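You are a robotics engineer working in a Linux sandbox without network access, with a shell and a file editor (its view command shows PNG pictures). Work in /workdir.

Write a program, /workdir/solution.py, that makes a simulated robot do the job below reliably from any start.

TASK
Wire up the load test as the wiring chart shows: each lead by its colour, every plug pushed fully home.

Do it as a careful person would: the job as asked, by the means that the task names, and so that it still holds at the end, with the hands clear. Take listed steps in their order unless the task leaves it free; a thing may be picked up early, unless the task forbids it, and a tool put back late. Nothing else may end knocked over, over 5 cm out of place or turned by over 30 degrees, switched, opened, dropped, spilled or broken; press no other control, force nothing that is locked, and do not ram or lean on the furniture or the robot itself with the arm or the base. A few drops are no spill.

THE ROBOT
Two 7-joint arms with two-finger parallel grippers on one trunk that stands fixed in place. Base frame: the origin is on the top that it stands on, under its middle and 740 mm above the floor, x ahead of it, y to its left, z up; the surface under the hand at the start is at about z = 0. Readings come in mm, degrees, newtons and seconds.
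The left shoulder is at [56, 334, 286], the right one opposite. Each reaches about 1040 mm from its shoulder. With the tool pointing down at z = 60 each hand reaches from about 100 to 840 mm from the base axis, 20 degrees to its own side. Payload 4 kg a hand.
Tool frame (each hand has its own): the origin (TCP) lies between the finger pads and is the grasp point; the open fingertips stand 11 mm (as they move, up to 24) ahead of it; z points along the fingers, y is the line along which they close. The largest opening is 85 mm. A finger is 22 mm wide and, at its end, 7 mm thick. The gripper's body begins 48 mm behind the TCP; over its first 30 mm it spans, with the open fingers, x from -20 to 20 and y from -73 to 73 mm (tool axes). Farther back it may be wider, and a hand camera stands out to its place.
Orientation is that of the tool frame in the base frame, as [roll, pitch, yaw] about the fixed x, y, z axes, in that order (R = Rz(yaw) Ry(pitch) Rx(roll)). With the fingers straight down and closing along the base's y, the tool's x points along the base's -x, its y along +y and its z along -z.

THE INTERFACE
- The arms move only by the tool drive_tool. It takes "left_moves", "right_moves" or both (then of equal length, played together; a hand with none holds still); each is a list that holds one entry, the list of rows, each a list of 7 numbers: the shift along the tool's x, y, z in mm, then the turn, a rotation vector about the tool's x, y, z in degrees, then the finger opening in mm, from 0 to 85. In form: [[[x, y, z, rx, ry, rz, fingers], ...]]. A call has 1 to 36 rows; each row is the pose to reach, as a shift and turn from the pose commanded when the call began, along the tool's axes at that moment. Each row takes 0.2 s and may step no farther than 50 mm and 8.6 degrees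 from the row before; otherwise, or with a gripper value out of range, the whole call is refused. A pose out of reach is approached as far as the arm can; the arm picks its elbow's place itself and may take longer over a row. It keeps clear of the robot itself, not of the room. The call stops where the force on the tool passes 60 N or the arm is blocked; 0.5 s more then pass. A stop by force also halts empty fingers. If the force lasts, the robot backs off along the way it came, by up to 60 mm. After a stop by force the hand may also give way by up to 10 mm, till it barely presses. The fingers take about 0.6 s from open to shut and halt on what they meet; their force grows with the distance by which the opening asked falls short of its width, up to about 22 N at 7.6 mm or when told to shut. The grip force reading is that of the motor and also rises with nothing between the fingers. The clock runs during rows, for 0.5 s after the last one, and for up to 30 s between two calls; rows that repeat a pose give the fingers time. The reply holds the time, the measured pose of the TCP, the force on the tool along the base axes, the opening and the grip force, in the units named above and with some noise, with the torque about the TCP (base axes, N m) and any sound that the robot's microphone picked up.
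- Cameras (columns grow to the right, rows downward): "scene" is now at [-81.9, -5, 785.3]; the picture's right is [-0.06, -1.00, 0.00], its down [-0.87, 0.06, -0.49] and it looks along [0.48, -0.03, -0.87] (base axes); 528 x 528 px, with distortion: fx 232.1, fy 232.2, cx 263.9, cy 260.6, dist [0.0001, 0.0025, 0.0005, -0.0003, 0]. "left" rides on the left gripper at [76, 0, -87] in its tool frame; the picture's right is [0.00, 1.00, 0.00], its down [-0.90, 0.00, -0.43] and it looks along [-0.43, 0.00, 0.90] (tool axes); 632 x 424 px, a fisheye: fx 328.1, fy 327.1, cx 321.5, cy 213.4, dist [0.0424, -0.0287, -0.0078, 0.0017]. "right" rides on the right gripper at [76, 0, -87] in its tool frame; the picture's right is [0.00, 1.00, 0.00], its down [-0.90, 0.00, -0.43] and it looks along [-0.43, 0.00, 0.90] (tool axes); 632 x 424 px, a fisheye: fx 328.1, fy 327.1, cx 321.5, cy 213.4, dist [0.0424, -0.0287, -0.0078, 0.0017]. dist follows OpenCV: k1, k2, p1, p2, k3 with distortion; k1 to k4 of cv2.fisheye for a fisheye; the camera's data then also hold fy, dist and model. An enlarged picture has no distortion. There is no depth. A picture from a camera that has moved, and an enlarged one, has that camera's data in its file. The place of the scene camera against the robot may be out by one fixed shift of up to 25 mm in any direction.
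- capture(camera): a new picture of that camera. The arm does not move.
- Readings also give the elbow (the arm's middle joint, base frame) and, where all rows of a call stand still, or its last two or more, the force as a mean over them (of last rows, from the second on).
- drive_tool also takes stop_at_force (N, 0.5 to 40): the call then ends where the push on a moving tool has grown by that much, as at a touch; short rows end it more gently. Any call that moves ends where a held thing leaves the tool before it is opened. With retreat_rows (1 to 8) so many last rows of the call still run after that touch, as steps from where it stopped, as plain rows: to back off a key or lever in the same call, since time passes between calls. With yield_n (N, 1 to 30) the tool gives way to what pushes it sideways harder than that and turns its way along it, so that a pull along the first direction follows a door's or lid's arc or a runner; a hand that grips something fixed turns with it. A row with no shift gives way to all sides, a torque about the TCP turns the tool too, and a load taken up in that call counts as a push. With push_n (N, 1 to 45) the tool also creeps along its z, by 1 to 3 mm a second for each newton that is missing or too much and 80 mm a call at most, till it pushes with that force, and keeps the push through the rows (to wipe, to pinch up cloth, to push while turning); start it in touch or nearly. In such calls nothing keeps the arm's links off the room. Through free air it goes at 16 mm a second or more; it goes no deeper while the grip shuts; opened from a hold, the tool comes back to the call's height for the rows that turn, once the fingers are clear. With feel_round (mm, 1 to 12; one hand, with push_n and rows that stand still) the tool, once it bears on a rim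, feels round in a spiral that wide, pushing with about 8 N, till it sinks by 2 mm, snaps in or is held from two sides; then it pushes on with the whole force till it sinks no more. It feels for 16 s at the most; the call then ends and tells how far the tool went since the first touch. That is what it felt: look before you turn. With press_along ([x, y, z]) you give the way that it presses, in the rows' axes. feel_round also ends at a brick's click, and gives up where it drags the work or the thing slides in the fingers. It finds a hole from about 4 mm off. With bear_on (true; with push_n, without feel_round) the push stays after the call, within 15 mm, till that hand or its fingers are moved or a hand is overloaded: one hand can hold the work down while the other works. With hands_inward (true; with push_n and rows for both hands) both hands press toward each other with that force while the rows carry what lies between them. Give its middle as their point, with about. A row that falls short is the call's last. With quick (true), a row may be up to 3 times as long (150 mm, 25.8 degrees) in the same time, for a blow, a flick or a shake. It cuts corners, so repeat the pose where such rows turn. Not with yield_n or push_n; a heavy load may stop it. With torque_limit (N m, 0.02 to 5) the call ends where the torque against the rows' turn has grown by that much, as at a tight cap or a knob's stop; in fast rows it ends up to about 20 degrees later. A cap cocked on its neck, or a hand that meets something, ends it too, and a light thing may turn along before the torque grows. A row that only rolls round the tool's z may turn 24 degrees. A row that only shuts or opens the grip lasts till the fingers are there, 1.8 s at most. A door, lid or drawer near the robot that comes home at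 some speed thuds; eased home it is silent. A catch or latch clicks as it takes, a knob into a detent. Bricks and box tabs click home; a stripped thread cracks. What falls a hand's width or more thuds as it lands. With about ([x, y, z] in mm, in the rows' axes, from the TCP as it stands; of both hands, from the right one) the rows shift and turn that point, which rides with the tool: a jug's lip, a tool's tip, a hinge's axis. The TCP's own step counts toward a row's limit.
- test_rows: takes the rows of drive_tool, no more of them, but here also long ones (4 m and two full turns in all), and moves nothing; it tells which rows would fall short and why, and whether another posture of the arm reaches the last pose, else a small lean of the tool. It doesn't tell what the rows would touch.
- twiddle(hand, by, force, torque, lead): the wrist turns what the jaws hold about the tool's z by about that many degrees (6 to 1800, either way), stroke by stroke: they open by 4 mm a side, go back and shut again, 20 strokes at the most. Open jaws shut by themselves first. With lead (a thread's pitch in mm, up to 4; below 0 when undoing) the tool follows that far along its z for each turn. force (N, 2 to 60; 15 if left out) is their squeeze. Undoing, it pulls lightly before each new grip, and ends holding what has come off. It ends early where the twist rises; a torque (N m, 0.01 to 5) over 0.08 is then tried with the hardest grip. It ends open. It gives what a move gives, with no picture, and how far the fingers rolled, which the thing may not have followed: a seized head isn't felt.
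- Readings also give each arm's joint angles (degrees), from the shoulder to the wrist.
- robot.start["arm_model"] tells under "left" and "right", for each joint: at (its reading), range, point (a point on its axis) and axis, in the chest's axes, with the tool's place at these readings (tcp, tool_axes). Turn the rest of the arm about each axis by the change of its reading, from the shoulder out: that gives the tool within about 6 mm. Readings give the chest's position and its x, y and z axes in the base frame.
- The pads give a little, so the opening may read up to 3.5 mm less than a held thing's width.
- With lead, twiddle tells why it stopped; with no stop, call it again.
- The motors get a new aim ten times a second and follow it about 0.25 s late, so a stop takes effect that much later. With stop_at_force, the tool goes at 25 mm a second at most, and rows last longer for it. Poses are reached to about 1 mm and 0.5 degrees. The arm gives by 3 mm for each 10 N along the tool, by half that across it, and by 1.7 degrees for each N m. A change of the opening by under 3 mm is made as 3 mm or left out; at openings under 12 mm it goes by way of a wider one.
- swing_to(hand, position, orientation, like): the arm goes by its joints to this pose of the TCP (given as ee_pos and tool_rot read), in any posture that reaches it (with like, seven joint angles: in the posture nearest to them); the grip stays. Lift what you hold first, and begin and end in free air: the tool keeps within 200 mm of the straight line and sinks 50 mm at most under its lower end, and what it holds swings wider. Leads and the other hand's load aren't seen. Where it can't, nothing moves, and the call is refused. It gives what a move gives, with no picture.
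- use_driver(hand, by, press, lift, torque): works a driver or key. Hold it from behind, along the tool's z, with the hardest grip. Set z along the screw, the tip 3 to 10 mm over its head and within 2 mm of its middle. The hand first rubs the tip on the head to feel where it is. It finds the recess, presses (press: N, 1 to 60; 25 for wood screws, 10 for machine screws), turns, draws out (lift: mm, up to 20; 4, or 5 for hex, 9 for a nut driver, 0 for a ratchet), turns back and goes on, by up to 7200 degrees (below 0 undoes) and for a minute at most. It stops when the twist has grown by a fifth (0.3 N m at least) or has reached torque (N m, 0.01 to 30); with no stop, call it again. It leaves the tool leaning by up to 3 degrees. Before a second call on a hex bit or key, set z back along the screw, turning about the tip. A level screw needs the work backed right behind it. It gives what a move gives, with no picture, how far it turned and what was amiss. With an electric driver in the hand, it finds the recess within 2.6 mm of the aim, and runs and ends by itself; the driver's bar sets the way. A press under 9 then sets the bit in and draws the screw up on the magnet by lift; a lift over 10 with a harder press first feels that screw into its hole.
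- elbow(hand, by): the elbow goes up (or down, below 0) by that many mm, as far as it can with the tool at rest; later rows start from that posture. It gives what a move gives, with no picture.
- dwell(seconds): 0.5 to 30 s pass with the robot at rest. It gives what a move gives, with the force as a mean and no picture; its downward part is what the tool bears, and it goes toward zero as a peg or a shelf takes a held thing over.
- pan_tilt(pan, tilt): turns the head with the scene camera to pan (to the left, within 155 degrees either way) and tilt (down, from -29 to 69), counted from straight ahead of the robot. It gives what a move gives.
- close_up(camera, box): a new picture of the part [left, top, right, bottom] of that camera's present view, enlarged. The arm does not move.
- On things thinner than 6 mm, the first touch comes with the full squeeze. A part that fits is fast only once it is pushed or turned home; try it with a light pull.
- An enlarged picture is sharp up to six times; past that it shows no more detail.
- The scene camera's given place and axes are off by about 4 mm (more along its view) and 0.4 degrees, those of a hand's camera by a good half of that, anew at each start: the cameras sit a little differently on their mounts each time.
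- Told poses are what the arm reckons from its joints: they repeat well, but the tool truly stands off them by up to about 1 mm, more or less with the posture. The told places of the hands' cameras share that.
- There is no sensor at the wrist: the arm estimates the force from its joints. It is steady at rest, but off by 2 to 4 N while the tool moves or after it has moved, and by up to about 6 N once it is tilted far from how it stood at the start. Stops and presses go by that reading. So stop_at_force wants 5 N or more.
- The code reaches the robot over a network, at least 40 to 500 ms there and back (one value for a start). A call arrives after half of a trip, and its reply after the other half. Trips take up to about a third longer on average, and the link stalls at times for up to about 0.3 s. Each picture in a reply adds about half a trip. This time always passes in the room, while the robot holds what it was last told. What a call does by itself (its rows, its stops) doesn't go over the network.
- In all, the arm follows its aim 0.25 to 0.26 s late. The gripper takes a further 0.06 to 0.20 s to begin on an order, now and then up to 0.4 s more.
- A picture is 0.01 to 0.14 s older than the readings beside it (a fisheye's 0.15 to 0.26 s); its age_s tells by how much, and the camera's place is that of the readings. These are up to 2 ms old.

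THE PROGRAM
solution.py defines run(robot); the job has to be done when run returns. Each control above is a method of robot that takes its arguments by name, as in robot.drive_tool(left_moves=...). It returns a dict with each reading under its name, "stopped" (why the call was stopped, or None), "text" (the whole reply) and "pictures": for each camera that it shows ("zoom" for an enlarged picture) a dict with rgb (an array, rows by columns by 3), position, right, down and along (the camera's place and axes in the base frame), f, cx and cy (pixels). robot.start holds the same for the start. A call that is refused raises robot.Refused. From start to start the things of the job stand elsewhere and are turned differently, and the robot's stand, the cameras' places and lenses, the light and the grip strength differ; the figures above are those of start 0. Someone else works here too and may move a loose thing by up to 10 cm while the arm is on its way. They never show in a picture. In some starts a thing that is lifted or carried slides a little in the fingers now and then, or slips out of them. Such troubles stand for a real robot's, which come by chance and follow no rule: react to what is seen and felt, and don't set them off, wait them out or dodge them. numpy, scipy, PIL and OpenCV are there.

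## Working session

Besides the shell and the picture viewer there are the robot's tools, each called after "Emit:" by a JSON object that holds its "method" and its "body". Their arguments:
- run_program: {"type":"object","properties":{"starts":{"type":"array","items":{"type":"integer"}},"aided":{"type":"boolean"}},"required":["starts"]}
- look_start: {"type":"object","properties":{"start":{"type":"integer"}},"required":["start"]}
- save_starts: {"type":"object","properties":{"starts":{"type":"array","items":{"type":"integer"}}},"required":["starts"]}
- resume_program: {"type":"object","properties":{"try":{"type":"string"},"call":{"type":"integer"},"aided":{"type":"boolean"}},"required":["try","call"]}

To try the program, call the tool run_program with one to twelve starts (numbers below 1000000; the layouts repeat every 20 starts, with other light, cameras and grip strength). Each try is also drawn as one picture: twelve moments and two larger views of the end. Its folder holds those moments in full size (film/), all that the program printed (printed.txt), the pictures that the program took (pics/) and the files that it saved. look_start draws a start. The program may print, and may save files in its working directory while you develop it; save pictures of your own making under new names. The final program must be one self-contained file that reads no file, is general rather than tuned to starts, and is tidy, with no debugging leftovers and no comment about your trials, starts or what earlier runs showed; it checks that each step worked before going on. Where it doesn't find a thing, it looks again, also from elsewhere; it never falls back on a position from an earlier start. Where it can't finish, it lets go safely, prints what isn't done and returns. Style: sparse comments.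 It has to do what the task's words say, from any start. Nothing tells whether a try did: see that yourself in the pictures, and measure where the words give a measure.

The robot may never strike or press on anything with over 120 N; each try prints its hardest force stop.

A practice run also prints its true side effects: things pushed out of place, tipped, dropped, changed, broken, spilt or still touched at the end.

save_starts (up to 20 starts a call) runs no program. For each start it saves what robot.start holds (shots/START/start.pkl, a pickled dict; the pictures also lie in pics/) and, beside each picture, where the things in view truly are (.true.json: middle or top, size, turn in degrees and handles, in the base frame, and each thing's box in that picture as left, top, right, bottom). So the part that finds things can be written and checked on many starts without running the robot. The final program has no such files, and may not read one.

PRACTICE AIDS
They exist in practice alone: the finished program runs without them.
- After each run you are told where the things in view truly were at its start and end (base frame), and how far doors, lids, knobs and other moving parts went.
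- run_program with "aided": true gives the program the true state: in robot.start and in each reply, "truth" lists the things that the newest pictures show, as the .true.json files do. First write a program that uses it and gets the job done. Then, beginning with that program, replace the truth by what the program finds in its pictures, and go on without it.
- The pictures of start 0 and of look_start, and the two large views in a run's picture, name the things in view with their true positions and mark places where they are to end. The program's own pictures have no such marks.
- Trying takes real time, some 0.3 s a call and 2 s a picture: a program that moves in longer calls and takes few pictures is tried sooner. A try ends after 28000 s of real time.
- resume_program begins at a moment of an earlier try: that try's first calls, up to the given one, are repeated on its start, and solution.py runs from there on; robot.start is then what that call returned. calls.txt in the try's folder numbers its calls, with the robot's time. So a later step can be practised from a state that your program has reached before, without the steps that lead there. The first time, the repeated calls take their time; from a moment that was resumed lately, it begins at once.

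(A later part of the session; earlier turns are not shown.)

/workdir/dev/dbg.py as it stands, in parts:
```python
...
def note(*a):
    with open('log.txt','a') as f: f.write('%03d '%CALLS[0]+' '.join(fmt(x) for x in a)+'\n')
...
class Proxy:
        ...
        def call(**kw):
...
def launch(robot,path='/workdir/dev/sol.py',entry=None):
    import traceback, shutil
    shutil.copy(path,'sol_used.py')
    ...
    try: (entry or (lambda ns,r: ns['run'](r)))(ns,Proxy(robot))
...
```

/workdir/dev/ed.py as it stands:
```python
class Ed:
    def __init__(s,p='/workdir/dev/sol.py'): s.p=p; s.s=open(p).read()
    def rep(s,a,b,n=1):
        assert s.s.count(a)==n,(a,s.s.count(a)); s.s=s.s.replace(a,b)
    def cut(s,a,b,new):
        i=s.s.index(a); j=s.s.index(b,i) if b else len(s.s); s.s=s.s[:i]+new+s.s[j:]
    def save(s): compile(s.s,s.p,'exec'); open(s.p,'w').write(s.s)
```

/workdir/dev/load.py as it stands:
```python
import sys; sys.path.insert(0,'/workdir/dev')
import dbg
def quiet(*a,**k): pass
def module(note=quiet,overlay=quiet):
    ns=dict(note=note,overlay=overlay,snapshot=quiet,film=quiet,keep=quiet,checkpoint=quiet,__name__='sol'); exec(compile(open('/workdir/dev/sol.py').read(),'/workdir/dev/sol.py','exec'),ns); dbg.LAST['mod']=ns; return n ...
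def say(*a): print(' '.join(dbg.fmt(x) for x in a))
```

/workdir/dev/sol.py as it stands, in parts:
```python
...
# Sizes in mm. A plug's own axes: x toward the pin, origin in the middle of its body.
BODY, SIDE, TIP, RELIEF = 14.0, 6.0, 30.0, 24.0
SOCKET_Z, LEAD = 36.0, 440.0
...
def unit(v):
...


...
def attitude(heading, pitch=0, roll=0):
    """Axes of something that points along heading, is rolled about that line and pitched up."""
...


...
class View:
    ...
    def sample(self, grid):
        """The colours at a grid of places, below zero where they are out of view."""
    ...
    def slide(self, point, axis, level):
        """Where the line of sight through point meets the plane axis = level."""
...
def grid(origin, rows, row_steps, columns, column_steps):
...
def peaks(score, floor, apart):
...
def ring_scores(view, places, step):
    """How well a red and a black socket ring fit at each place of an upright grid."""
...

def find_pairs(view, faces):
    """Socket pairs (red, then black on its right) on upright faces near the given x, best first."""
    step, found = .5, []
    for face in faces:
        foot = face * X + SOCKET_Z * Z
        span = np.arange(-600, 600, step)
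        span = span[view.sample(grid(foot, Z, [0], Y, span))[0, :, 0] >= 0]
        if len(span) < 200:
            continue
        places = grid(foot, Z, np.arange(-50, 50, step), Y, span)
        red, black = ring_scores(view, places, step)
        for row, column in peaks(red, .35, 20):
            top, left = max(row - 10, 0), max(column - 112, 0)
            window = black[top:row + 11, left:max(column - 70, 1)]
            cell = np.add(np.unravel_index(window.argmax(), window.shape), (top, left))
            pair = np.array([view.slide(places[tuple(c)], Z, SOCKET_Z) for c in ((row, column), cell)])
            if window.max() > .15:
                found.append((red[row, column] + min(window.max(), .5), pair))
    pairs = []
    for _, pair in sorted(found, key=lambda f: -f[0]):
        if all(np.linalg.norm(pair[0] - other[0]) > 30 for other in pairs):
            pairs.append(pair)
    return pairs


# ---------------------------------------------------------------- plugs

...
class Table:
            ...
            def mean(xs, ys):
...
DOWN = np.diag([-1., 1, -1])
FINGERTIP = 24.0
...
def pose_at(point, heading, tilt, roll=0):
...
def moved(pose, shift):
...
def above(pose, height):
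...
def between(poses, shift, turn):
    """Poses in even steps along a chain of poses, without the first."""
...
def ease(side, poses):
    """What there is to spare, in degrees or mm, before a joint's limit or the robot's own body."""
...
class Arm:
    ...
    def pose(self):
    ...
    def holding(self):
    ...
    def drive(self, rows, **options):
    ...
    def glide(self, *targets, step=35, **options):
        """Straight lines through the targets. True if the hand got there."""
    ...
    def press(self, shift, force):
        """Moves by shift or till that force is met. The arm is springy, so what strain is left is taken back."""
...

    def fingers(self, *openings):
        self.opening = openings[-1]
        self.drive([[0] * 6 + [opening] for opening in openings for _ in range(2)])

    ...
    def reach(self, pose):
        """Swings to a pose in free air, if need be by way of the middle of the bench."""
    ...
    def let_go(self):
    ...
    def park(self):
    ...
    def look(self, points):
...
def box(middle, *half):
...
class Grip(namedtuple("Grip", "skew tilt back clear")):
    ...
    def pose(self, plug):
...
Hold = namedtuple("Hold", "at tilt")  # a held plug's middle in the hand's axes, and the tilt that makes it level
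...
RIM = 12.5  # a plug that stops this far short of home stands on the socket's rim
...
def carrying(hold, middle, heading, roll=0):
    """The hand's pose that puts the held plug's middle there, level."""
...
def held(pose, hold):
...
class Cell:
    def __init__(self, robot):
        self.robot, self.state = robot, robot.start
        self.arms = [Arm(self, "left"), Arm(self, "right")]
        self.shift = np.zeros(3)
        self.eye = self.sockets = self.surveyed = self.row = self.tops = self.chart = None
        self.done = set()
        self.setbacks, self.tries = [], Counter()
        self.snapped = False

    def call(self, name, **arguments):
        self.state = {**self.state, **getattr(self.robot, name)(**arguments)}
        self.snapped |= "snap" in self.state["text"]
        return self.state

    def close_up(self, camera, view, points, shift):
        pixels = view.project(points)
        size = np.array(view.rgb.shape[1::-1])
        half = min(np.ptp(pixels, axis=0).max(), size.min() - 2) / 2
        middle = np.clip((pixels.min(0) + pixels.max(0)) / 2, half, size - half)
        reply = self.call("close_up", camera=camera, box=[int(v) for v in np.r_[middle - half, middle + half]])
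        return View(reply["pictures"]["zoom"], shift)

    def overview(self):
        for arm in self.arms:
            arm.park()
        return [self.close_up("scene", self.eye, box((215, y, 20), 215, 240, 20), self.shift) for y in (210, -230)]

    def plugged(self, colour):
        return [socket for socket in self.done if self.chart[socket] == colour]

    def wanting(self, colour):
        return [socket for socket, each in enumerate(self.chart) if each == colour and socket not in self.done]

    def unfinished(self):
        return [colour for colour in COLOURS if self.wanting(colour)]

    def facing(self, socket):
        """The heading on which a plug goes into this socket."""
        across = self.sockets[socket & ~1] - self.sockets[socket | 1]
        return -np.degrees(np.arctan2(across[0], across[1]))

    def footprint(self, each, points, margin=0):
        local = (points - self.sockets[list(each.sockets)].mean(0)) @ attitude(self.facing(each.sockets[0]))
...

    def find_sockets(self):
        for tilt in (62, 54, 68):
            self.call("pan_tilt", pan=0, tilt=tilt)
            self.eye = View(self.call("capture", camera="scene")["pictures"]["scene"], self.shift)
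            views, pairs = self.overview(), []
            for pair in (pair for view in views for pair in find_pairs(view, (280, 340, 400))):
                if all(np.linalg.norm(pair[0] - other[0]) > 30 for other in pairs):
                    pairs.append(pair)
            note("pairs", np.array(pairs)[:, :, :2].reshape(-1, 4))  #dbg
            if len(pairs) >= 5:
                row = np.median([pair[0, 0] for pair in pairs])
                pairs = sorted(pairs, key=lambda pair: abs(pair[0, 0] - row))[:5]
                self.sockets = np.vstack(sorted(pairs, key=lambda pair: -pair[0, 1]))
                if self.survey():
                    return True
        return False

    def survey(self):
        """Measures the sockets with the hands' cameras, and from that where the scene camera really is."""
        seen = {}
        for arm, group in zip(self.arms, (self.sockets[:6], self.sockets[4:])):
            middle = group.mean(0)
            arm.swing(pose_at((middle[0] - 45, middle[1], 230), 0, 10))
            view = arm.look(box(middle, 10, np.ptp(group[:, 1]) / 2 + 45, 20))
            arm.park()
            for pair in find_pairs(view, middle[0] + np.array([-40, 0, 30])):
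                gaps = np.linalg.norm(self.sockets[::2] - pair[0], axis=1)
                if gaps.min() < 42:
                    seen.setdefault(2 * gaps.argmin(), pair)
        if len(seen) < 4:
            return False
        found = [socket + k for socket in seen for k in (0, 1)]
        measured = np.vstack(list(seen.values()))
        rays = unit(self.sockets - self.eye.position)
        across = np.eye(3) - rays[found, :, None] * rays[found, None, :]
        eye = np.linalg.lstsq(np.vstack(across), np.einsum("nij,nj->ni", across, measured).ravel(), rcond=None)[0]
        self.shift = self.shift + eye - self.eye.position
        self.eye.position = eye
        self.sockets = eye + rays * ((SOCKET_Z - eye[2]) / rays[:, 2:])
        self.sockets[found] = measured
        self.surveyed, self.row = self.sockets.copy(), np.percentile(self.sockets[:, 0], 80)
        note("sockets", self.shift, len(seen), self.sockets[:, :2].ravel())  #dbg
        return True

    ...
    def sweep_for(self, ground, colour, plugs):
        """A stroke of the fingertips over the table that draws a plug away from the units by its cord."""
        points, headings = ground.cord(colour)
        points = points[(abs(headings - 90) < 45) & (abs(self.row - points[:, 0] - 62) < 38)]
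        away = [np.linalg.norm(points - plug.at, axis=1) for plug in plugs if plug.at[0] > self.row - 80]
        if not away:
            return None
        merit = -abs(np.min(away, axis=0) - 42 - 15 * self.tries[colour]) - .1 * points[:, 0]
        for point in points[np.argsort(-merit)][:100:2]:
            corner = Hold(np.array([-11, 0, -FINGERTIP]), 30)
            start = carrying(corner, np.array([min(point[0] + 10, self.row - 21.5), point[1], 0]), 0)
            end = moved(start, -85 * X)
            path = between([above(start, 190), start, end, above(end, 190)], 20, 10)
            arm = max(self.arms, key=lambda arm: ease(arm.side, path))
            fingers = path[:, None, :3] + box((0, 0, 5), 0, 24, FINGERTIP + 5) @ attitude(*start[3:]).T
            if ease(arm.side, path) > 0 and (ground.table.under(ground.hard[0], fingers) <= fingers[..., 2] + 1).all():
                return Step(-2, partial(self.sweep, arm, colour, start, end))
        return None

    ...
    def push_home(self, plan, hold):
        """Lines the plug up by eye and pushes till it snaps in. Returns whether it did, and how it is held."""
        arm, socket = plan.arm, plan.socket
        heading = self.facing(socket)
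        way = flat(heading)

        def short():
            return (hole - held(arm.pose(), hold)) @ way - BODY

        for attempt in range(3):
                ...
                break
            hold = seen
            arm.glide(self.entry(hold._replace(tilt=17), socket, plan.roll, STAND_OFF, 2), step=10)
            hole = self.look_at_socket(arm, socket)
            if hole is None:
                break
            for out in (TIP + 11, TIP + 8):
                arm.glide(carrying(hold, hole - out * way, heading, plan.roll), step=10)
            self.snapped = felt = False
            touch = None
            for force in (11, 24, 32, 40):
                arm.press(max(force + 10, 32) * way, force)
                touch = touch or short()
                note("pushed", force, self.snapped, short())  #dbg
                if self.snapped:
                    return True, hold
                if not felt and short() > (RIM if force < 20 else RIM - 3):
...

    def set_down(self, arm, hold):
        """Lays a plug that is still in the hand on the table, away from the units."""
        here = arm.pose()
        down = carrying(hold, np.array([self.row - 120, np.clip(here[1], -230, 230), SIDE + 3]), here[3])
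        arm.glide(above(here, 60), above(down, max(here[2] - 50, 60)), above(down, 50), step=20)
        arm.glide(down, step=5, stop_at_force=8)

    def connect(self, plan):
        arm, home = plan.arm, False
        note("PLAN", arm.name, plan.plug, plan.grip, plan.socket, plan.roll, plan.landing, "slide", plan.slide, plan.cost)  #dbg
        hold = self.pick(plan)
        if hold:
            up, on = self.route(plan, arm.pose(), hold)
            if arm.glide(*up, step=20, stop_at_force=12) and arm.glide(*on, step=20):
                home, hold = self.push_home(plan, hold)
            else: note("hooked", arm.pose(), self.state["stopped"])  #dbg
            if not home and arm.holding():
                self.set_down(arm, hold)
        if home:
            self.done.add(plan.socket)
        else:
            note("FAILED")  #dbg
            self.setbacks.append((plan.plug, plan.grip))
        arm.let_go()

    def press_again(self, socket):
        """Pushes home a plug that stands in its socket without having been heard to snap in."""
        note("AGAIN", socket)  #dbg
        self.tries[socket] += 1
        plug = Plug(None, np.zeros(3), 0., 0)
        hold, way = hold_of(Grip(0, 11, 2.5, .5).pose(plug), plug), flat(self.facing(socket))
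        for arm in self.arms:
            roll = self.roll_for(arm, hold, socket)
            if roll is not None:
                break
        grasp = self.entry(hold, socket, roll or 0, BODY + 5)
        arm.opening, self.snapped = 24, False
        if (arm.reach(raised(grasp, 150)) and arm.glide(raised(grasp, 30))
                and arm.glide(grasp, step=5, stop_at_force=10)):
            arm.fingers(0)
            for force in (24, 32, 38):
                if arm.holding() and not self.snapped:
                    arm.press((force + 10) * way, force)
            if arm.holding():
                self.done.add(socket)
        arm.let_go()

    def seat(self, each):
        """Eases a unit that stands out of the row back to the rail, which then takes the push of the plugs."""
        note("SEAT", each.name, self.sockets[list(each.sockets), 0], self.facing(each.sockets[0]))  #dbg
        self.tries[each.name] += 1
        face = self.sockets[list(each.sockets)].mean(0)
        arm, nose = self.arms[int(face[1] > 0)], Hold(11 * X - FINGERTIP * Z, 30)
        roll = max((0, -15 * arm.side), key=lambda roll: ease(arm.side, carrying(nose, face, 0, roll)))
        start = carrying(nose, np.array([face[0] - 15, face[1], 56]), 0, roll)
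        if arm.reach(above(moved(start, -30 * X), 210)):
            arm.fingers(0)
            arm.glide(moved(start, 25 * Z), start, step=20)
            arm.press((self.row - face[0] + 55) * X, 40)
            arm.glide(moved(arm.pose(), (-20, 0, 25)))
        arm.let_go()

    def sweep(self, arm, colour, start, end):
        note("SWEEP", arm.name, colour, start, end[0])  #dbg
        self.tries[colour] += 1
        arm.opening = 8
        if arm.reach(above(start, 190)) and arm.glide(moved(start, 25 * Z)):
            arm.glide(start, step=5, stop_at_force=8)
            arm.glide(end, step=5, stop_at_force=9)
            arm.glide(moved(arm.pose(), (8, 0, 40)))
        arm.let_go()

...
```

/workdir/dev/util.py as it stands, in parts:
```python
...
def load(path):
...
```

View /workdir/dev/v.png

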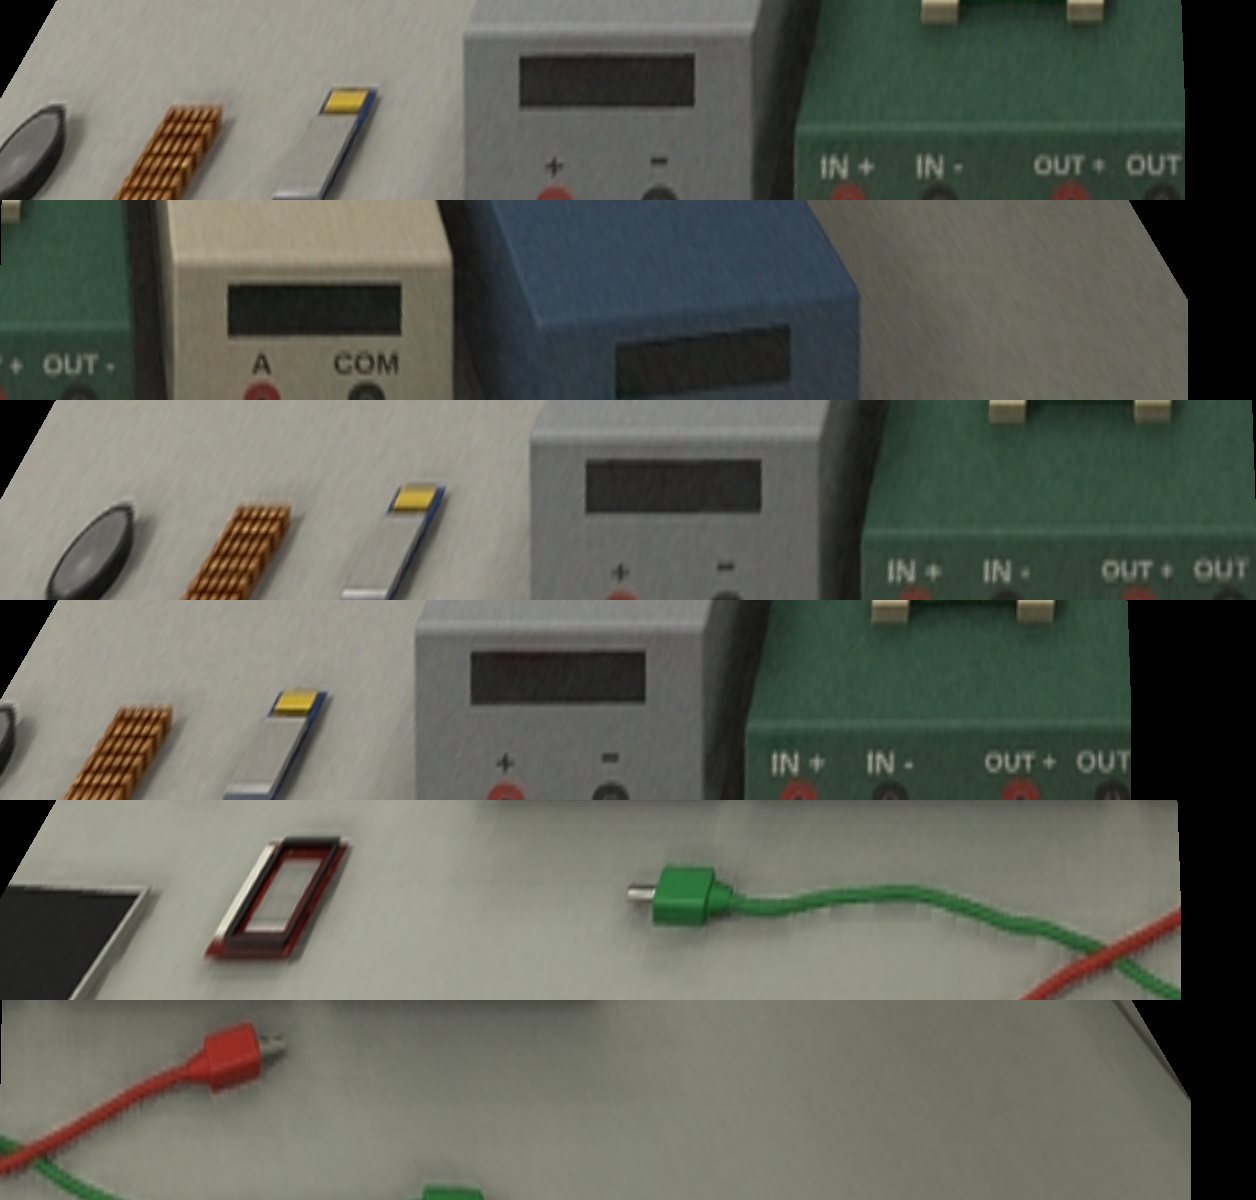

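```bash
cd /workdir; cat > /tmp/e1.py <<'E'
import sys; sys.path.insert(0,'/workdir/dev')
from ed import Ed
e=Ed()
e.cut('def find_pairs(view, faces):','# ---------------------------------------------------------------- plugs','''def find_pairs(views, faces):
    """Socket pairs (red, then black on its right) on upright faces near the given x, best first."""
    step, found = .5, []
    for view, face in product(views, faces):
        foot = face * X + SOCKET_Z * Z
        span = np.arange(-600, 600, step)
        span = span[view.sample(grid(foot, Z, [0], Y, span))[0, :, 0] >= 0]
        if len(span) < 200:
            continue
        places = grid(foot, Z, np.arange(-50, 50, step), Y, span)
        red, black = ring_scores(view, places, step)
        for row, column in peaks(red, .3, 20):
            if abs(places[row, column, 2] - SOCKET_Z) > 32:
                continue
            top, left = row - 10, max(column - 112, 0)
            window = black[top:row + 11, left:max(column - 70, 1)]
            cell = np.add(np.unravel_index(window.argmax(), window.shape), (top, left))
            pair = np.array([view.slide(places[tuple(c)], Z, SOCKET_Z) for c in ((row, column), cell)])
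            if window.max() > .15:
                found.append((red[row, column] + min(window.max(), .5), pair))
    pairs = []
    for score, pair in sorted(found, key=lambda f: -f[0]):
        if all(np.linalg.norm(pair[:, None] - other, axis=-1).min() > 25 for other in pairs):
            pairs.append(pair)
            note("pair", pair[:, :2].ravel(), score)  #dbg
    return pairs


''')
e.save()
E
cp dev/sol.py dev/sol_v3.py; python /tmp/e1.py
cat > dev/t16.py <<'E'
import sys; sys.path.insert(0,'/workdir/dev')
from load import *
import util,glob,numpy as np,cv2,json,time
S=[]
ns=module(lambda *a:S.append(a)); globals().update({k:v for k,v in ns.items() if k[0]!='_'})
for run in sorted(glob.glob('runs/01[057]*')):
    fs=sorted(glob.glob(run+'/pics/*.png')); i=[k for k,f in enumerate(fs) if 'scene' in f]
    if len(i)<2: continue
    for j in i[1:]:
        vs=[View(util.load(f)) for f in fs[j+1:j+3]]; S.clear(); t=time.time()
        P=find_pairs(vs,np.arange(240,460,25.))
        print(run[5:],' '.join('%.0f,%.0f:%.2f'%(s[1][0],s[1][1],s[2]) for s in S),end=' | ')
    row=np.median([p[0,0] for p in P])
    for f in fs[j+3:j+5]:
        S.clear(); find_pairs([View(util.load(f))],row+np.arange(-60,61,12.)); print(' '.join('%.0f,%.0f:%.2f'%(s[1][0],s[1][1],s[2]) for s in S),end=' | ')
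    print()
E
python dev/t16.py
```

```text
010_start40 368,-47:1.28 370,325:1.26 368,82:1.24 369,187:1.23 367,-208:1.18 | 369,175:1.33 369,73:1.33 369,309:1.31 | 369,-53:1.32 368,-211:1.31 368,74:1.28 | 
010_start41 381,305:1.22 381,64:1.20 381,168:1.19 380,-225:1.19 380,-64:1.17 | 365,175:1.29 365,312:1.25 364,72:1.25 | 371,-52:1.10 371,-210:1.08 372,75:0.88 | 
010_start42 362,-49:1.14 336,323:1.13 363,-211:1.10 361,80:1.09 360,184:1.08 | 370,177:1.31 370,74:1.24 348,317:1.20 | 369,-51:1.19 369,75:1.04 369,-209:1.03 369,177:0.63 | 
010_start47 378,66:1.20 377,-37:1.19 379,203:1.19 376,-165:1.18 375,-326:1.18 | 366,210:1.24 367,73:1.23 367,-31:1.18 | 370,-152:1.12 369,-311:1.06 370,-25:0.93 | 
015_start60 379,-209:1.23 379,314:1.22 379,77:1.22 379,179:1.20 379,-50:1.20 322,424:0.48 | 367,311:1.18 367,178:1.15 367,76:1.09 | 369,-53:1.19 369,-211:1.17 368,73:0.99 | 
015_start61 375,-195:1.19 375,94:1.19 375,335:1.16 375,-34:1.14 376,198:1.13 | 370,307:1.30 370,173:1.26 370,70:1.19 | 369,-51:1.22 368,-209:1.12 369,75:1.09 369,178:0.85 | 
015_start62 373,-205:1.22 374,85:1.21 374,-43:1.21 374,189:1.20 352,328:1.18 | 366,172:1.21 366,71:1.13 344,308:1.08 | 367,-54:1.25 367,-210:1.23 368,71:1.14 368,171:0.75 | 
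015_start66 382,22:1.21 381,126:1.20 385,-266:1.20 383,-106:1.17 380,261:1.16 | 370,124:1.16 370,260:1.16 370,21:1.08 | 373,-102:1.29 373,-258:1.25 373,23:1.12 | 
015_start67 389,-144:1.26 389,225:1.25 389,-16:1.25 389,88:1.24 390,-305:1.15 | 368,209:1.07 368,75:1.03 368,-27:0.96 | 368,-152:1.16 368,-308:1.00 369,-28:0.83 | 
015_start68 324,-175:1.17 325,-16:1.14 326,111:1.14 327,348:1.11 326,214:1.10 | 317,222:1.34 318,120:1.30 316,357:1.27 | 320,-161:1.22 319,-2:1.20 319,124:1.00 | 
017_start82 391,-224:1.16 390,171:1.14 390,-63:1.12 390,66:1.12 367,311:1.12 | 369,69:1.24 368,172:1.23 345,310:1.00 | 367,-54:1.22 367,-211:1.13 368,71:0.96 | 
017_start83 388,-41:1.23 388,190:1.21 388,87:1.21 388,326:1.21 389,-202:1.21 | 371,309:1.21 371,172:1.16 371,68:1.12 | 367,-53:1.26 368,-212:1.19 367,73:1.13 | 
017_start84 392,-56:1.25 392,-218:1.24 392,177:1.22 392,313:1.22 392,73:1.22 | 369,308:1.21 368,175:1.12 368,73:1.09 | 369,-53:1.18 369,-210:1.06 369,73:0.83 | 
017_start85 386,-31:1.25 388,206:1.24 387,99:1.23 389,347:1.23 384,-195:1.20 | 367,307:1.27 367,174:1.18 368,72:1.12 | 368,-52:1.25 368,-214:1.17 368,77:1.11 | 
017_start89 313,20:1.19 312,261:1.18 313,-108:1.17 312,124:1.15 293,-275:1.06 | 017_start89 313,-108:1.16 312,261:1.13 312,124:1.11 313,20:1.08 293,-275:0.99 | 017_start89 313,-108:1.22 313,20:1.21 312,262:1.20 313,125:1.20 293,-275:1.13 | 319,124:1.37 319,22:1.36 320,259:1.34 | 317,-108:1.25 317,16:1.21 296,-269:1.04 | 
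017_start90 383,64:1.21 385,-226:1.21 383,168:1.20 384,-65:1.20 382,306:1.19 | 367,311:1.27 367,177:1.22 367,75:1.20 | 371,-56:1.21 371,-215:1.02 371,71:0.96 | 
017_start91 363,-40:1.23 362,333:1.22 363,90:1.22 347,-212:1.21 363,195:1.17 | 368,311:1.20 368,177:1.16 368,74:1.09 | 366,-55:1.26 366,72:1.24 350,-221:1.15 366,174:0.99 | 
017_start92 367,75:1.22 369,-214:1.21 368,-53:1.21 366,315:1.21 367,179:1.19 307,425:0.46 | 367,176:1.32 366,74:1.30 367,310:1.29 | 367,-215:1.28 367,-56:1.27 368,70:1.21 | 
017_start93 383,240:1.18 362,-162:1.18 383,136:1.18 367,376:1.17 382,6:1.02 | 369,227:1.22 354,360:1.22 370,125:1.16 | 367,-1:1.25 367,126:1.14 347,-167:0.90 | 
017_start94 391,-304:1.23 388,-15:1.21 389,-143:1.19 386,225:1.19 387,89:1.18 | 367,207:1.13 368,72:1.05 369,-31:1.00 | 370,-153:1.22 370,-312:1.05 370,-26:0.96 | 
017_start95 323,-155:1.19 324,5:1.17 326,236:1.17 325,133:1.17 326,371:1.14 | 318,224:1.33 318,357:1.30 318,123:1.26 | 314,-3:1.17 314,-161:1.14 315,124:1.00 | 
017_start96 376,-176:1.21 374,115:1.20 375,-14:1.20 373,219:1.19 372,356:1.19 | 368,358:1.15 368,224:1.12 368,121:1.06 | 371,-7:1.24 371,-164:1.18 371,119:1.12 | 
```

```bash
cd /workdir; cat > /tmp/e2.py <<'E'
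import sys; sys.path.insert(0,'/workdir/dev')
from ed import Ed
e=Ed()
e.rep('''            if window.max() > .15:
                found.append((red[row, column] + min(window.max(), .5), pair))
''','''            found.append((red[row, column] + min(window.max(), .5), pair))
''')
e.rep('''        if all(np.linalg.norm(pair[:, None] - other, axis=-1).min() > 25 for other in pairs):
            pairs.append(pair)
            note("pair", pair[:, :2].ravel(), score)  #dbg
''','''        if score > .7 and all(np.linalg.norm(pair[:, None] - other, axis=-1).min() > 25 for other in pairs):
            pairs.append(pair)
''')
e.cut('    def find_sockets(self):','        found = [socket + k','''    def find_sockets(self):
        for tilt, back in ((62, 45), (54, 70), (68, 25)):
            self.call("pan_tilt", pan=0, tilt=tilt)
            self.eye = View(self.call("capture", camera="scene")["pictures"]["scene"], self.shift)
            pairs = find_pairs(self.overview(), np.arange(240, 460, 25.))[:5]
            note("pairs", np.array(pairs)[:, :, :2].reshape(-1, 4))  #dbg
            if len(pairs) == 5:
                self.sockets = np.vstack(sorted(pairs, key=lambda pair: -pair[0, 1]))
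                if self.survey(back):
                    return True
        return False

    def survey(self, back):
        """Measures the sockets with the hands' cameras, and from that where the scene camera really is."""
        seen = {}
        for arm, group in zip(self.arms, (self.sockets[:6], self.sockets[4:])):
            middle = group.mean(0)
            arm.reach(pose_at((middle[0] - back, middle[1], 230), 0, 10))
            view = arm.look(box(middle, 10, np.ptp(group[:, 1]) / 2 + 45, 20))
            arm.park()
            for pair in find_pairs([view], middle[0] + np.arange(-72, 61, 12.)):
                gaps = np.linalg.norm(self.sockets[::2] - pair[0], axis=1)
                if gaps.min() < 50:
                    seen.setdefault(gaps.argmin(), pair)
        if len(seen) < 5:
            return False
''')
e.cut('        found = [socket + k','        self.surveyed, self.row =','''        rays = unit(self.sockets - self.eye.position)
        across = np.eye(3) - rays[:, :, None] * rays[:, None]
        self.sockets = np.vstack([seen[k] for k in range(5)])
        eye = np.linalg.lstsq(np.vstack(across), (across @ self.sockets[..., None]).ravel(), rcond=None)[0]
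        self.shift = self.shift + eye - self.eye.position
        self.eye.position = eye
''')
e.rep('BODY, SIDE, TIP, RELIEF = 14.0, 6.0, 30.0, 24.0','BODY, SIDE, TIP, RELIEF = 14.0, 6.0, 30.0, 22.5')
e.rep('''    def fingers(self, *openings):''','''    def bear(self, way, force, turns=((0, 0, 0),) * 5, about=None, **options):
        """Keeps pushing along way while the hand makes these turns about a point."""
        here = self.pose()
        axes = attitude(*here[3:]) @ DOWN
        if about is not None:
            options["about"] = ((about - here[:3]) @ axes).tolist()
        rows = [(0, 0, 0, *(turn @ axes), self.opening) for turn in turns]
        self.drive(rows, push_n=force, press_along=(way @ axes).tolist(), **options)

    def fingers(self, *openings):''')
e.cut('            self.snapped = felt = False','    def set_down','''            self.snapped = False
            arm.press(32 * way, 11)
            note("pushed", 11, self.snapped, short())  #dbg
            if RIM - 3 < short() <= RIM:
                arm.press(32 * way, 18)
                note("pushed", 18, self.snapped, short())  #dbg
            if short() > RIM - 3 and not self.snapped:
                arm.bear(way, 9, feel_round=5 + attempt)
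                note("felt", short())  #dbg
            stuck = short()
            if stuck < RIM:
                return self.drive_in(arm, hole, way, short), None
            arm.glide(moved(arm.pose(), (min(stuck, 16) - 30) * way), step=5)
            # The camera tells least about depth; the touch on the rim makes up for it.
            sight = unit(hold.at - arm.lens_at)
            error = np.clip(stuck - TIP + BODY, -6, 6) / (sight @ attitude(0, -hold.tilt)[:, 0])
            hold = hold._replace(at=hold.at + error * sight)
        return False, hold

    def drive_in(self, arm, hole, way, short=lambda: 0):
        """Pushes a plug that is in its socket till it snaps. A stiff one is rocked, and gripped anew."""
        phase = np.linspace(0, 4 * np.pi, 21)[1:, None]
        rocking = np.sin(phase / 4) * (4 * np.sin(phase) * np.cross(Z, way) + 2 * np.cos(phase) * Z)
        for force in (24, 34):
            if force > 24 and arm.holding() and not self.snapped:
                arm.fingers(16, 0)
            if arm.holding() and not self.snapped:
                arm.press((force + 10) * way, force)
                note("pushed", force, self.snapped, short())  #dbg
            if arm.holding() and not self.snapped:
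                arm.bear(way, force + 4, rocking, hole)
                note("pushed", force + 4, self.snapped, short())  #dbg
        return self.snapped

''')
e.rep('''            if not home and arm.holding():''','''            if hold and arm.holding():''')
e.rep('''"""Lines the plug up by eye and pushes till it snaps in. Returns whether it did, and how it is held."""''','''"""Lines the plug up by eye and pushes it in. Returns whether it snapped, and its hold if it stayed out."""''')
e.rep('''            for force in (24, 32, 38):
                if arm.holding() and not self.snapped:
                    arm.press((force + 10) * way, force)
            if arm.holding():
''','''            if self.drive_in(arm, self.sockets[socket], way) or arm.holding():
''')
e.cut('        arm, nose = self.arms[int(face[1] > 0)]','    def sweep(self','''        ways = []
        for arm, tilt, roll in product(self.arms, (30, 22, 15), (0, 15, -15)):
            start = carrying(Hold(11 * X - FINGERTIP * Z, tilt), np.array([face[0] - 18, face[1], 56]), 0, roll)
            path = [above(moved(start, -15 * X), 210), moved(start, 25 * Z), start]
            ways.append((min(ease(arm.side, between([path[0], *path], 40, 10)), 15) - abs(roll) / 5, arm, path))
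        _, arm, path = max(ways, key=lambda way: way[0])
        if arm.reach(path[0]):
            arm.fingers(0)
            if arm.glide(*path[1:], step=20, stop_at_force=10):
                arm.press((self.row - face[0] + 58) * X, 40)
                arm.glide(moved(arm.pose(), (-20, 0, 25)))
        arm.let_go()

''')
e.rep('''        if arm.reach(above(start, 190)) and arm.glide(moved(start, 25 * Z)):
            arm.glide(start, step=5, stop_at_force=8)
''','''        near = moved(start, (-16, 0, 28))
        if arm.reach(above(near, 190)) and arm.glide(near):
            arm.glide(moved(start, (-1, 0, 10)), start, step=5, stop_at_force=8)
''')
e.rep('''path = between([above(start, 190), start, end, above(end, 190)], 20, 10)''','''path = between([above(moved(start, -16 * X), 190), start, end, above(end, 190)], 20, 10)''')
e.save()
E
python /tmp/e2.py; cat >> dev/dbg.py <<'E'
def biased(robot,biases,limit=99):
    def entry(ns,r):
        f=ns['carried_hold']; n=[0]
        def g(view,pose,hold,colour):
            h=f(view,pose,hold,colour)
            if h is None: return h
            b=biases[n[0]%len(biases)]; n[0]+=1; note('bias',b)
            level=ns['attitude'](0,-h.tilt); tilt=h.tilt+b[0]
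            tip=h.at+level@(30,0,b[1])
            return ns['Hold'](tip-30*ns['attitude'](0,-tilt)[:,0],tilt)
        ns['carried_hold']=g
        ns['PATIENCE']=limit-10
        ns['run'](r)
    launch(robot,entry=entry)
E
cat > solution.py <<'E'
import sys; sys.path.insert(0,'/workdir/dev')
import dbg
def run(robot): dbg.biased(robot,[(7,0),(-6,0),(4,-2.5),(-3,2.5)],6)
E
sed -i 's/elif k==.felt.:/elif k=="bias": line+=" B"+r\n        elif k=="felt":/' dev/brief.py
```

```text
(no output)
```

Emit:
{"method": "run_program", "body": {"starts": [93,84], "aided": true}}

```text
start 93: the program ran to its end; ended at 384 s after 145 calls; force stops 0; side effects: none; picture: runs/018_start93/film.png
truly, at the start (base frame, mm): red test lead middle [272.0, 154.0, 2.0]; red plug middle [265.0, 369.0, 6.0], turned 77.0 degrees; red plug middle [279.0, -61.0, 6.0], turned 51.0 degrees; black test lead middle [222.0, 147.0, 2.0]; black plug middle [222.0, 362.0, 6.0], turned 125.0 degrees; black plug middle [221.0, -68.0, 6.0], turned 74.0 degrees; yellow test lead middle [147.0, 78.0, 2.0]; yellow plug middle [182.0, 290.0, 6.0], turned 130.0 degrees; yellow plug middle [113.0, -134.0, 6.0], turned 108.0 degrees; green test lead middle [313.0, 69.0, 2.0]; green plug middle [315.0, 283.0, 6.0], turned 49.0 degrees; green plug middle [311.0, -147.0, 6.0], turned 89.0 degrees; blue test lead middle [257.0, 43.0, 2.0]; blue plug middle [258.0, 259.0, 6.0], turned 113.0 degrees; blue plug middle [255.0, -171.0, 6.0], turned 53.0 degrees; bench ammeter middle [423.0, -27.0, 50.0], turned -90.0 degrees
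truly, at the end (base frame, mm): red test lead middle [243.0, 288.0, 19.0]; red plug middle [356.0, 224.0, 36.0], turned -68.0 degrees; red plug middle [356.0, 358.0, 36.0], turned -92.0 degrees; black test lead middle [222.0, 147.0, 2.0]; black plug middle [222.0, 362.0, 6.0], turned 153.0 degrees; black plug middle [221.0, -68.0, 6.0], turned 57.0 degrees; yellow test lead middle [150.0, 78.0, 2.0]; yellow plug middle [186.0, 290.0, 6.0], turned -180.0 degrees; yellow plug middle [113.0, -134.0, 6.0], turned 87.0 degrees; green test lead middle [313.0, 69.0, 2.0]; green plug middle [315.0, 283.0, 6.0], turned 49.0 degrees; green plug middle [311.0, -147.0, 6.0], turned 89.0 degrees; blue test lead middle [275.0, -67.0, 14.0]; blue plug middle [355.0, -215.0, 36.0], turned 69.0 degrees; blue plug middle [358.0, 80.0, 36.0], turned 107.0 degrees; bench supply middle [423.0, 334.0, 58.0], turned -90.0 degrees
Not done: the black lead is not in the supply; the black lead is not in the board; the yellow lead is not in the board; the yellow lead is not in the ammeter; the green lead is not in the ammeter; the green lead is not in the load.

start 84: the program ran to its end; ended at 503 s after 174 calls; force stops 0; side effects: none; picture: runs/018_start84/film.png
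truly, at the start (base frame, mm): red test lead middle [304.0, 104.0, 3.0]; red plug middle [283.0, 318.0, 6.0], turned 58.0 degrees; red plug middle [347.0, -106.0, 6.0], turned -56.0 degrees; black test lead middle [208.0, 91.0, 2.0]; black plug middle [209.0, 306.0, 6.0], turned 110.0 degrees; black plug middle [202.0, -124.0, 6.0], turned 86.0 degrees; yellow test lead middle [177.0, -30.0, 2.0]; yellow plug middle [166.0, 184.0, 6.0], turned 119.0 degrees; yellow plug middle [168.0, -245.0, 6.0], turned 93.0 degrees; green test lead middle [320.0, 12.0, 2.0]; green plug middle [335.0, 225.0, 6.0], turned 36.0 degrees; green plug middle [301.0, -201.0, 6.0], turned 141.0 degrees; blue test lead middle [257.0, -90.0, 2.0]; blue plug middle [273.0, 124.0, 6.0], turned 107.0 degrees; blue plug middle [240.0, -304.0, 6.0], turned 50.0 degrees; bench ammeter middle [423.0, -77.0, 50.0], turned -90.0 degrees
truly, at the end (base frame, mm): red test lead middle [246.0, 235.0, 16.0]; red plug middle [358.0, 309.0, 36.0], turned -93.0 degrees; red plug middle [358.0, 175.0, 36.0], turned -90.0 degrees; black test lead middle [202.0, 91.0, 2.0]; black plug middle [209.0, 306.0, 6.0], turned 109.0 degrees; black plug middle [202.0, -124.0, 6.0], turned 81.0 degrees; yellow test lead middle [178.0, -30.0, 2.0]; yellow plug middle [166.0, 184.0, 6.0], turned 119.0 degrees; yellow plug middle [168.0, -245.0, 6.0], turned 151.0 degrees; green test lead middle [183.0, -197.0, 12.0]; green plug middle [173.0, -71.0, 6.0], turned -50.0 degrees; green plug middle [358.0, -211.0, 36.0], turned 88.0 degrees; blue test lead middle [276.0, -117.0, 16.0]; blue plug middle [358.0, 31.0, 36.0], turned 123.0 degrees; blue plug middle [358.0, -259.0, 36.0], turned -104.0 degrees; bench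 supply middle [424.0, 285.0, 58.0], turned -90.0 degrees
Not done: the black lead is not in the supply; the black lead is not in the board; the yellow lead is not in the board; the yellow lead is not in the ammeter; the green lead is not in the ammeter.
```

```bash
cd /workdir; python dev/brief.py runs/018* | cut -c1-200; grep -h "push_n" runs/018*/moves.txt | cut -c1-400; grep -h sockets runs/018*/log.txt
```

```text
== 018_start84
026 l blu(274,121,84) [0 11 2.5 4.2]>5H B(7 0) t11 18:8 24:8 28+
051 l blu(164,-136,-36) [0 11 2.5 0.5]>9 ly4 h(-0,-1,-9)/1.0 B(-6 0) FAILED
069 l blu(257,-257,-18) [0 11 2.5 0.5]>9 B(4 -2.5) t7 24:4 28+
092 r red(284,314,90) [-30 17 2.5 0.5]>0H ly4 B(-3 2.5) t11 18:12 f8 24:7 28:1 34+
122 r red(158,101,-54) [0 17 2.5 0.5]>2 B(7 0) t11 18:8 24:8 28+
146 r gre(302,-196,-90) [30 11 2.5 0.5]>8H ly3 B(-6 0) t10 18:9 24:9 28:2 34+
real 739.2
== 018_start93

026 SEAT supply [351 352] 0 sup(0.99 -2 15 2)
037 SEAT load [347 348] 1 sup(0.99 -2 15 2) loa(0.99 -1 20 0)
048 r red(279,-57,-90) [0 11 2.5 0.5]>0H B(7 0) t12 18:11 f10 24:6 28+ sup(0.98 0 15 0) loa(0.99 -1 20 0)
074 r red(177,112,-66) [0 11 2.5 0.5]>2 B(-6 0) t8 24:8 28+ sup(0.98 0 15 0) loa(0.99 -1 20 0)
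097 r blu(255,-169,-90) [0 11 2.5 0.5]>5H B(4 -2.5) t6 24:4 28+ sup(0.98 0 15 0) loa(0.99 -1 20 0)
121 l blu(182,-114,-48) [0 11 2.5 0.5]>9 B(-3 2.5) t14 f6 24:6 28+ sup(0.98 0 15 0) loa(0.97 -2 17 1)
real 562.6
045 141 drive l [345.1 30.4 56.8] F[-27.1 2.3 9.4] g12.0 q[ 53  33  -5 122  49  22  77] el[202 150 638] {'push_n': 28} ['heard: snap']
086 239 drive l [348.8 -260.2 55.4] F[-29.3 9.4 8.1] g12.0 q[ 67  58  -3  58  16  60 102] el[202   0 504] {'push_n': 28} ['heard: snap']
112 328 drive r [337.0 309.0 61.7] F[-2.7 -1.6 3.1] g12.0 q[ 69  65  -3  41  14  71 105] el[197  27 457] {'push_n': 9, 'feel_round': 5} ['the right tool went since the first touch: [5.3, -1.5, 2.2]', 'stopped in row 5 (right hand): it sank and bears again, or is held from two sides; the commanded pose is now the measured one']
114 336 drive r [344.1 310.1 59.9] F[-28.4 -11.1 6.7] g12.0 q[ 67  68  -5  34  13  77 108] el[212  32 437] {'push_n': 28} 
140 404 drive r [344.4 175.5 55.0] F[-29.4 -7.5 7.1] g12.0 q[ 65  49 -10  87  43  45  76] el[195 -44 563] {'push_n': 28} ['heard: snap']
166 489 drive r [345.1 -203.8 57.4] F[-28.4 2.1 -0.10] g12.0 q[ 23  36 -23 123  44  45  98] el[ 287 -237  627] {'push_n': 28} 
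066 190 drive r [334.0 356.3 52.7] F[-8.2 -1.3 -9.3] g12.0 q[ 66  63 -18  55  37  51  83] el[218  10 476] {'push_n': 9, 'feel_round': 5} ['the right tool went since the first touch: [1.8, -2.3, 2.1]']
068 198 drive r [346.3 355.6 54.4] F[-28.2 -12.1 8.0] g12.0 q[ 63  65 -21  50  35  55  90] el[236   7 465] {'push_n': 28} ['heard: snap']
091 251 drive r [349.9 225.8 56.7] F[-28.2 -6.5 1.1] g12.0 q[ 54  58 -23  64  29  62  98] el[271 -43 509] {'push_n': 28} ['heard: snap']
115 327 drive r [346.9 80.5 55.3] F[-29.0 -6.6 4.4] g12.0 q[ 50  42 -19 101  41  40  84] el[ 247 -116  597] {'push_n': 28} ['heard: snap']
137 368 drive l [342.6 -215.8 59.4] F[-1.9 1.9 1.4] g12.0 q[ 67  53   2  70   5  54 111] el[194  22 538] {'push_n': 9, 'feel_round': 5} ['the left tool went since the first touch: [8.2, 0.2, 1.4]', 'stopped in row 5 (left hand): it sank and bears again, or is held from two sides; the commanded pose is now the measured one']
139 376 drive l [350.9 -216.3 58.0] F[-29.1 7.1 3.1] g12.0 q[ 64  54   0  66   5  57 113] el[212  21 529] {'push_n': 28} ['heard: snap']
022 sockets [-14.1 2.0 -14.8] 5 [368.4 309.5 368.4 261.4 368.2 175.0 368.2 133.4 368.0 73.5 368.0 31.5 369.3 -52.6 369.3 -100.9 369.0 -211.4 369.0 -259.8]
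022 sockets [-3.5 -9.8 -18.2] 5 [351.9 357.5 352.7 309.4 367.7 224.5 367.7 182.3 367.9 122.1 367.9 80.3 367.6 -2.6 367.6 -50.6 347.6 -167.8 348.5 -215.8]
```

```bash
cd /workdir; ls runs/018_start93 | grep -v -E '^[okct][0-9]' ; ls runs/018_start93/pics | tail -4; python - <<'E'
import pickle,glob
for f in sorted(glob.glob('/workdir/runs/018_start93/k*.pkl'))[-3:]:
    k=pickle.load(open(f,'rb')); print(f[-8:],[(t['name'],t['centre'],t['yaw']) for t in k['truth'] if 'lead' not in t['name'] and t['centre'][2]>20])
E
```

```text
calls.txt
film
film.png
log.txt
moves.txt
pics
printed.txt
sol_used.py
solution.py
173_zoom.json
173_zoom.png
174_zoom.json
174_zoom.png
k108.pkl [('red plug', [355.0, 225.0, 36.0], -57.0), ('red plug', [356.0, 358.0, 36.0], -92.0), ('blue plug', [305.0, 80.0, 33.0], 0.0), ('board fixture', [421.0, 153.0, 44.0], -90.0)]
k128.pkl [('red plug', [356.0, 224.0, 36.0], -65.0), ('red plug', [356.0, 358.0, 36.0], -92.0), ('blue plug', [358.0, 80.0, 36.0], 110.0), ('bench ammeter', [423.0, -27.0, 50.0], -90.0)]
k131.pkl [('red plug', [356.0, 224.0, 36.0], -66.0), ('red plug', [356.0, 358.0, 36.0], -92.0), ('blue plug', [306.0, -216.0, 32.0], -177.0), ('blue plug', [358.0, 80.0, 36.0], 109.0), ('dummy load', [424.0, -192.0, 55.0], -90.0)]
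```

View /workdir/runs/018_start93/film.png

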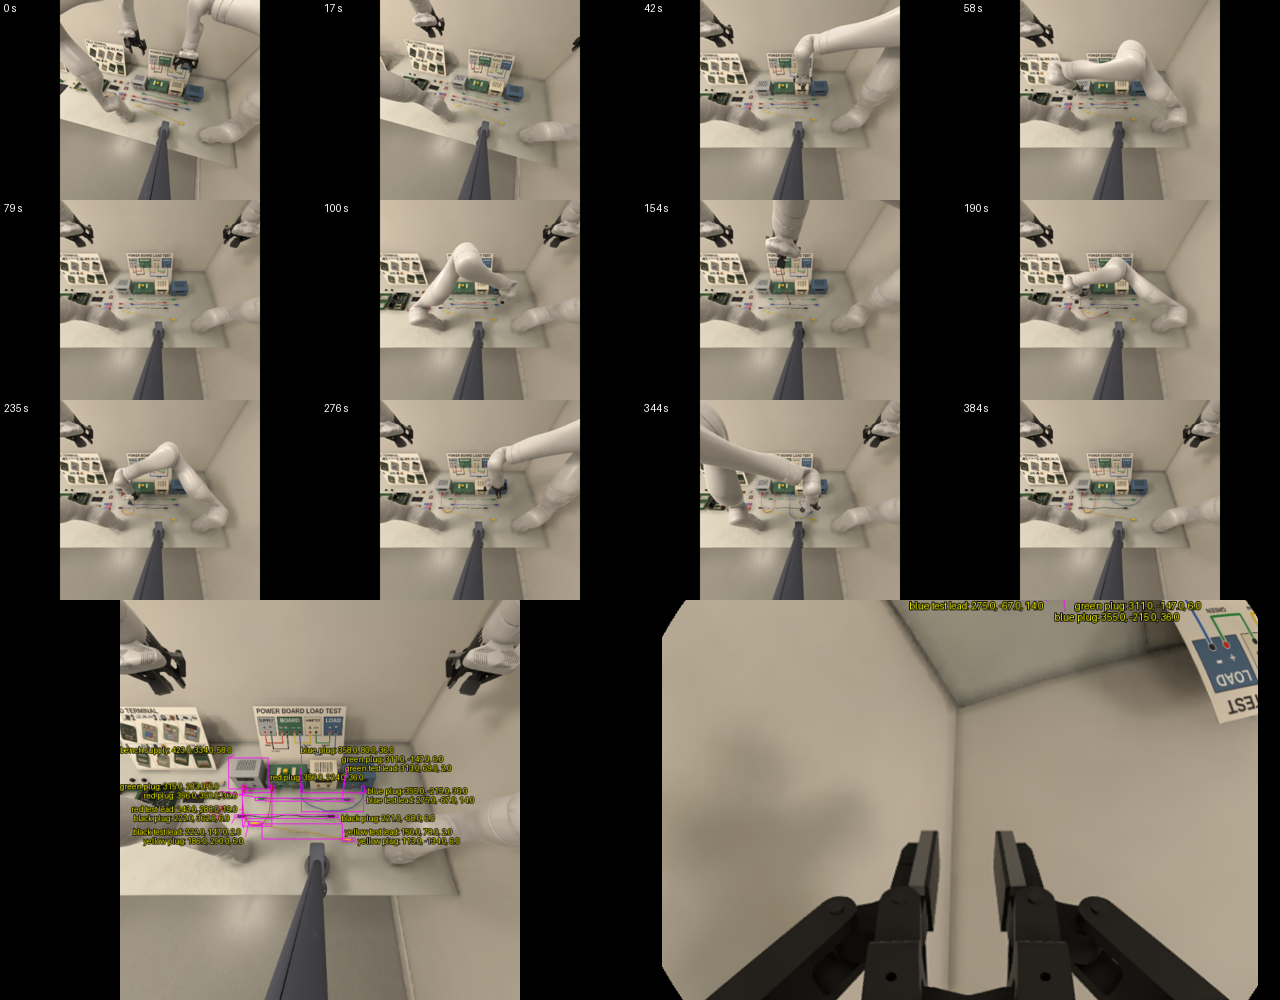

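```bash
cd /workdir; grep -h -A2 "push_n': 28" runs/018*/moves.txt | cut -c1-75 | head -36; awk '$1>=50 && $1<=66' runs/018_start84/log.txt | cut -c1-140
```

```text
045 141 drive l [345.1 30.4 56.8] F[-27.1 2.3 9.4] g12.0 q[ 53  33  -5 122 
046 142 drive l [345.0 30.4 56.9] F[0.00 1.3 1.3] g24.0 q[ 52  33  -5 122  
047 145 drive l [341.7 30.9 198.8] F[-0.60 -1.0 0.90] g24.0 q[ 42  16 -19 1
--
086 239 drive l [348.8 -260.2 55.4] F[-29.3 9.4 8.1] g12.0 q[ 67  58  -3  5
087 242 drive l [348.8 -260.1 55.6] F[-0.20 -0.60 0.10] g24.0 q[ 67  58  -4
088 244 drive l [356.5 -259.8 199.1] F[-0.40 0.10 1.0] g24.0 q[ 67  50  -5 
--
114 336 drive r [344.1 310.1 59.9] F[-28.4 -11.1 6.7] g12.0 q[ 67  68  -5  
115 339 drive r [344.3 310.1 60.0] F[-3.4 0.10 2.2] g12.0 q[ 68  68  -5  34
116 342 drive r [350.9 310.4 60.8] F[-2.4 -0.40 2.1] g12.0 q[ 67  70  -6  3
--
140 404 drive r [344.4 175.5 55.0] F[-29.4 -7.5 7.1] g12.0 q[ 65  49 -10  8
141 406 drive r [344.4 175.4 55.2] F[-1.3 0.20 0.10] g24.0 q[ 65  48 -10  8
142 409 drive r [341.2 174.0 199.3] F[-0.30 -0.10 -0.60] g24.0 q[ 64  37 -1
--
166 489 drive r [345.1 -203.8 57.4] F[-28.4 2.1 -0.10] g12.0 q[ 23  36 -23 
167 492 drive r [345.4 -203.6 57.4] F[-2.3 0.80 1.8] g12.0 q[ 23  36 -23 12
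168 494 drive r [351.1 -203.4 58.1] F[-4.2 1.6 1.1] g12.0 q[ 22  36 -24 121
--
068 198 drive r [346.3 355.6 54.4] F[-28.2 -12.1 8.0] g12.0 q[ 63  65 -21  
069 200 drive r [346.3 355.4 54.4] F[-1.0 -0.20 -0.90] g24.0 q[ 63  65 -21 
070 202 drive r [355.5 343.1 198.9] F[0.30 0.90 -1.0] g24.0 q[ 62  55 -23  
--
091 251 drive r [349.9 225.8 56.7] F[-28.2 -6.5 1.1] g12.0 q[ 54  58 -23  6
092 253 drive r [349.8 225.8 56.8] F[-0.20 0.40 1.3] g24.0 q[ 54  58 -23  6
093 254 drive r [362.9 224.8 204.4] F[-0.20 1.1 1.9] g24.0 q[ 54  49 -25  5
--
115 327 drive r [346.9 80.5 55.3] F[-29.0 -6.6 4.4] g12.0 q[ 50  42 -19 101
116 329 drive r [346.8 80.5 55.5] F[-0.20 -0.40 -0.10] g24.0 q[ 49  42 -19 
117 330 drive r [348.5 79.1 200.2] F[-0.90 0.20 -0.60] g24.0 q[ 45  29 -26 
--
139 376 drive l [350.9 -216.3 58.0] F[-29.1 7.1 3.1] g12.0 q[ 64  54   0  6
140 378 drive l [350.8 -216.2 58.1] F[1.0 -0.40 -0.50] g24.0 q[ 64  54   0 
141 380 drive l [365.2 -214.0 202.0] F[0.50 0.10 -0.20] g24.0 q[ 63  45  -1
051 unit board 0.99 0.00 (1 0)
051 plugs ((red [284.0 315.0] 90.0 0.93) (red [347.0 -102.0] 282.0 0.84) (yel [167.2 181.0] 96.0 0.96) (yel [168.0 -242.0] 264.0 0.96) (gre 
051 steps ((connect -8.0) (connect -5.8) (connect 1.8) (connect 2.2))
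051 PLAN left (blue [163.6 -136.2 6.0] -36.0 0.99) (0 11 2.5 0.50) 9 0 None slide 0 0.03
054 closely [-0.08 -0.43 0.00] -1.2 0.99
054    err [0.93 -0.42 -2.0] pitch 0 3
057 gripped [-0.33 -0.78 0.84 -0.18 -0.10 0.00] 12.0
058 lying 3.5 0.00 1.0
058    err [3.2 -3.2 -2.0] pitch 0 5
061 hold [-0.13 -0.66 -9.1] 1.0
061 bias (-6 0)
061    err [3.1 -0.63 -5.6] pitch 10 1
063 FAILED
```

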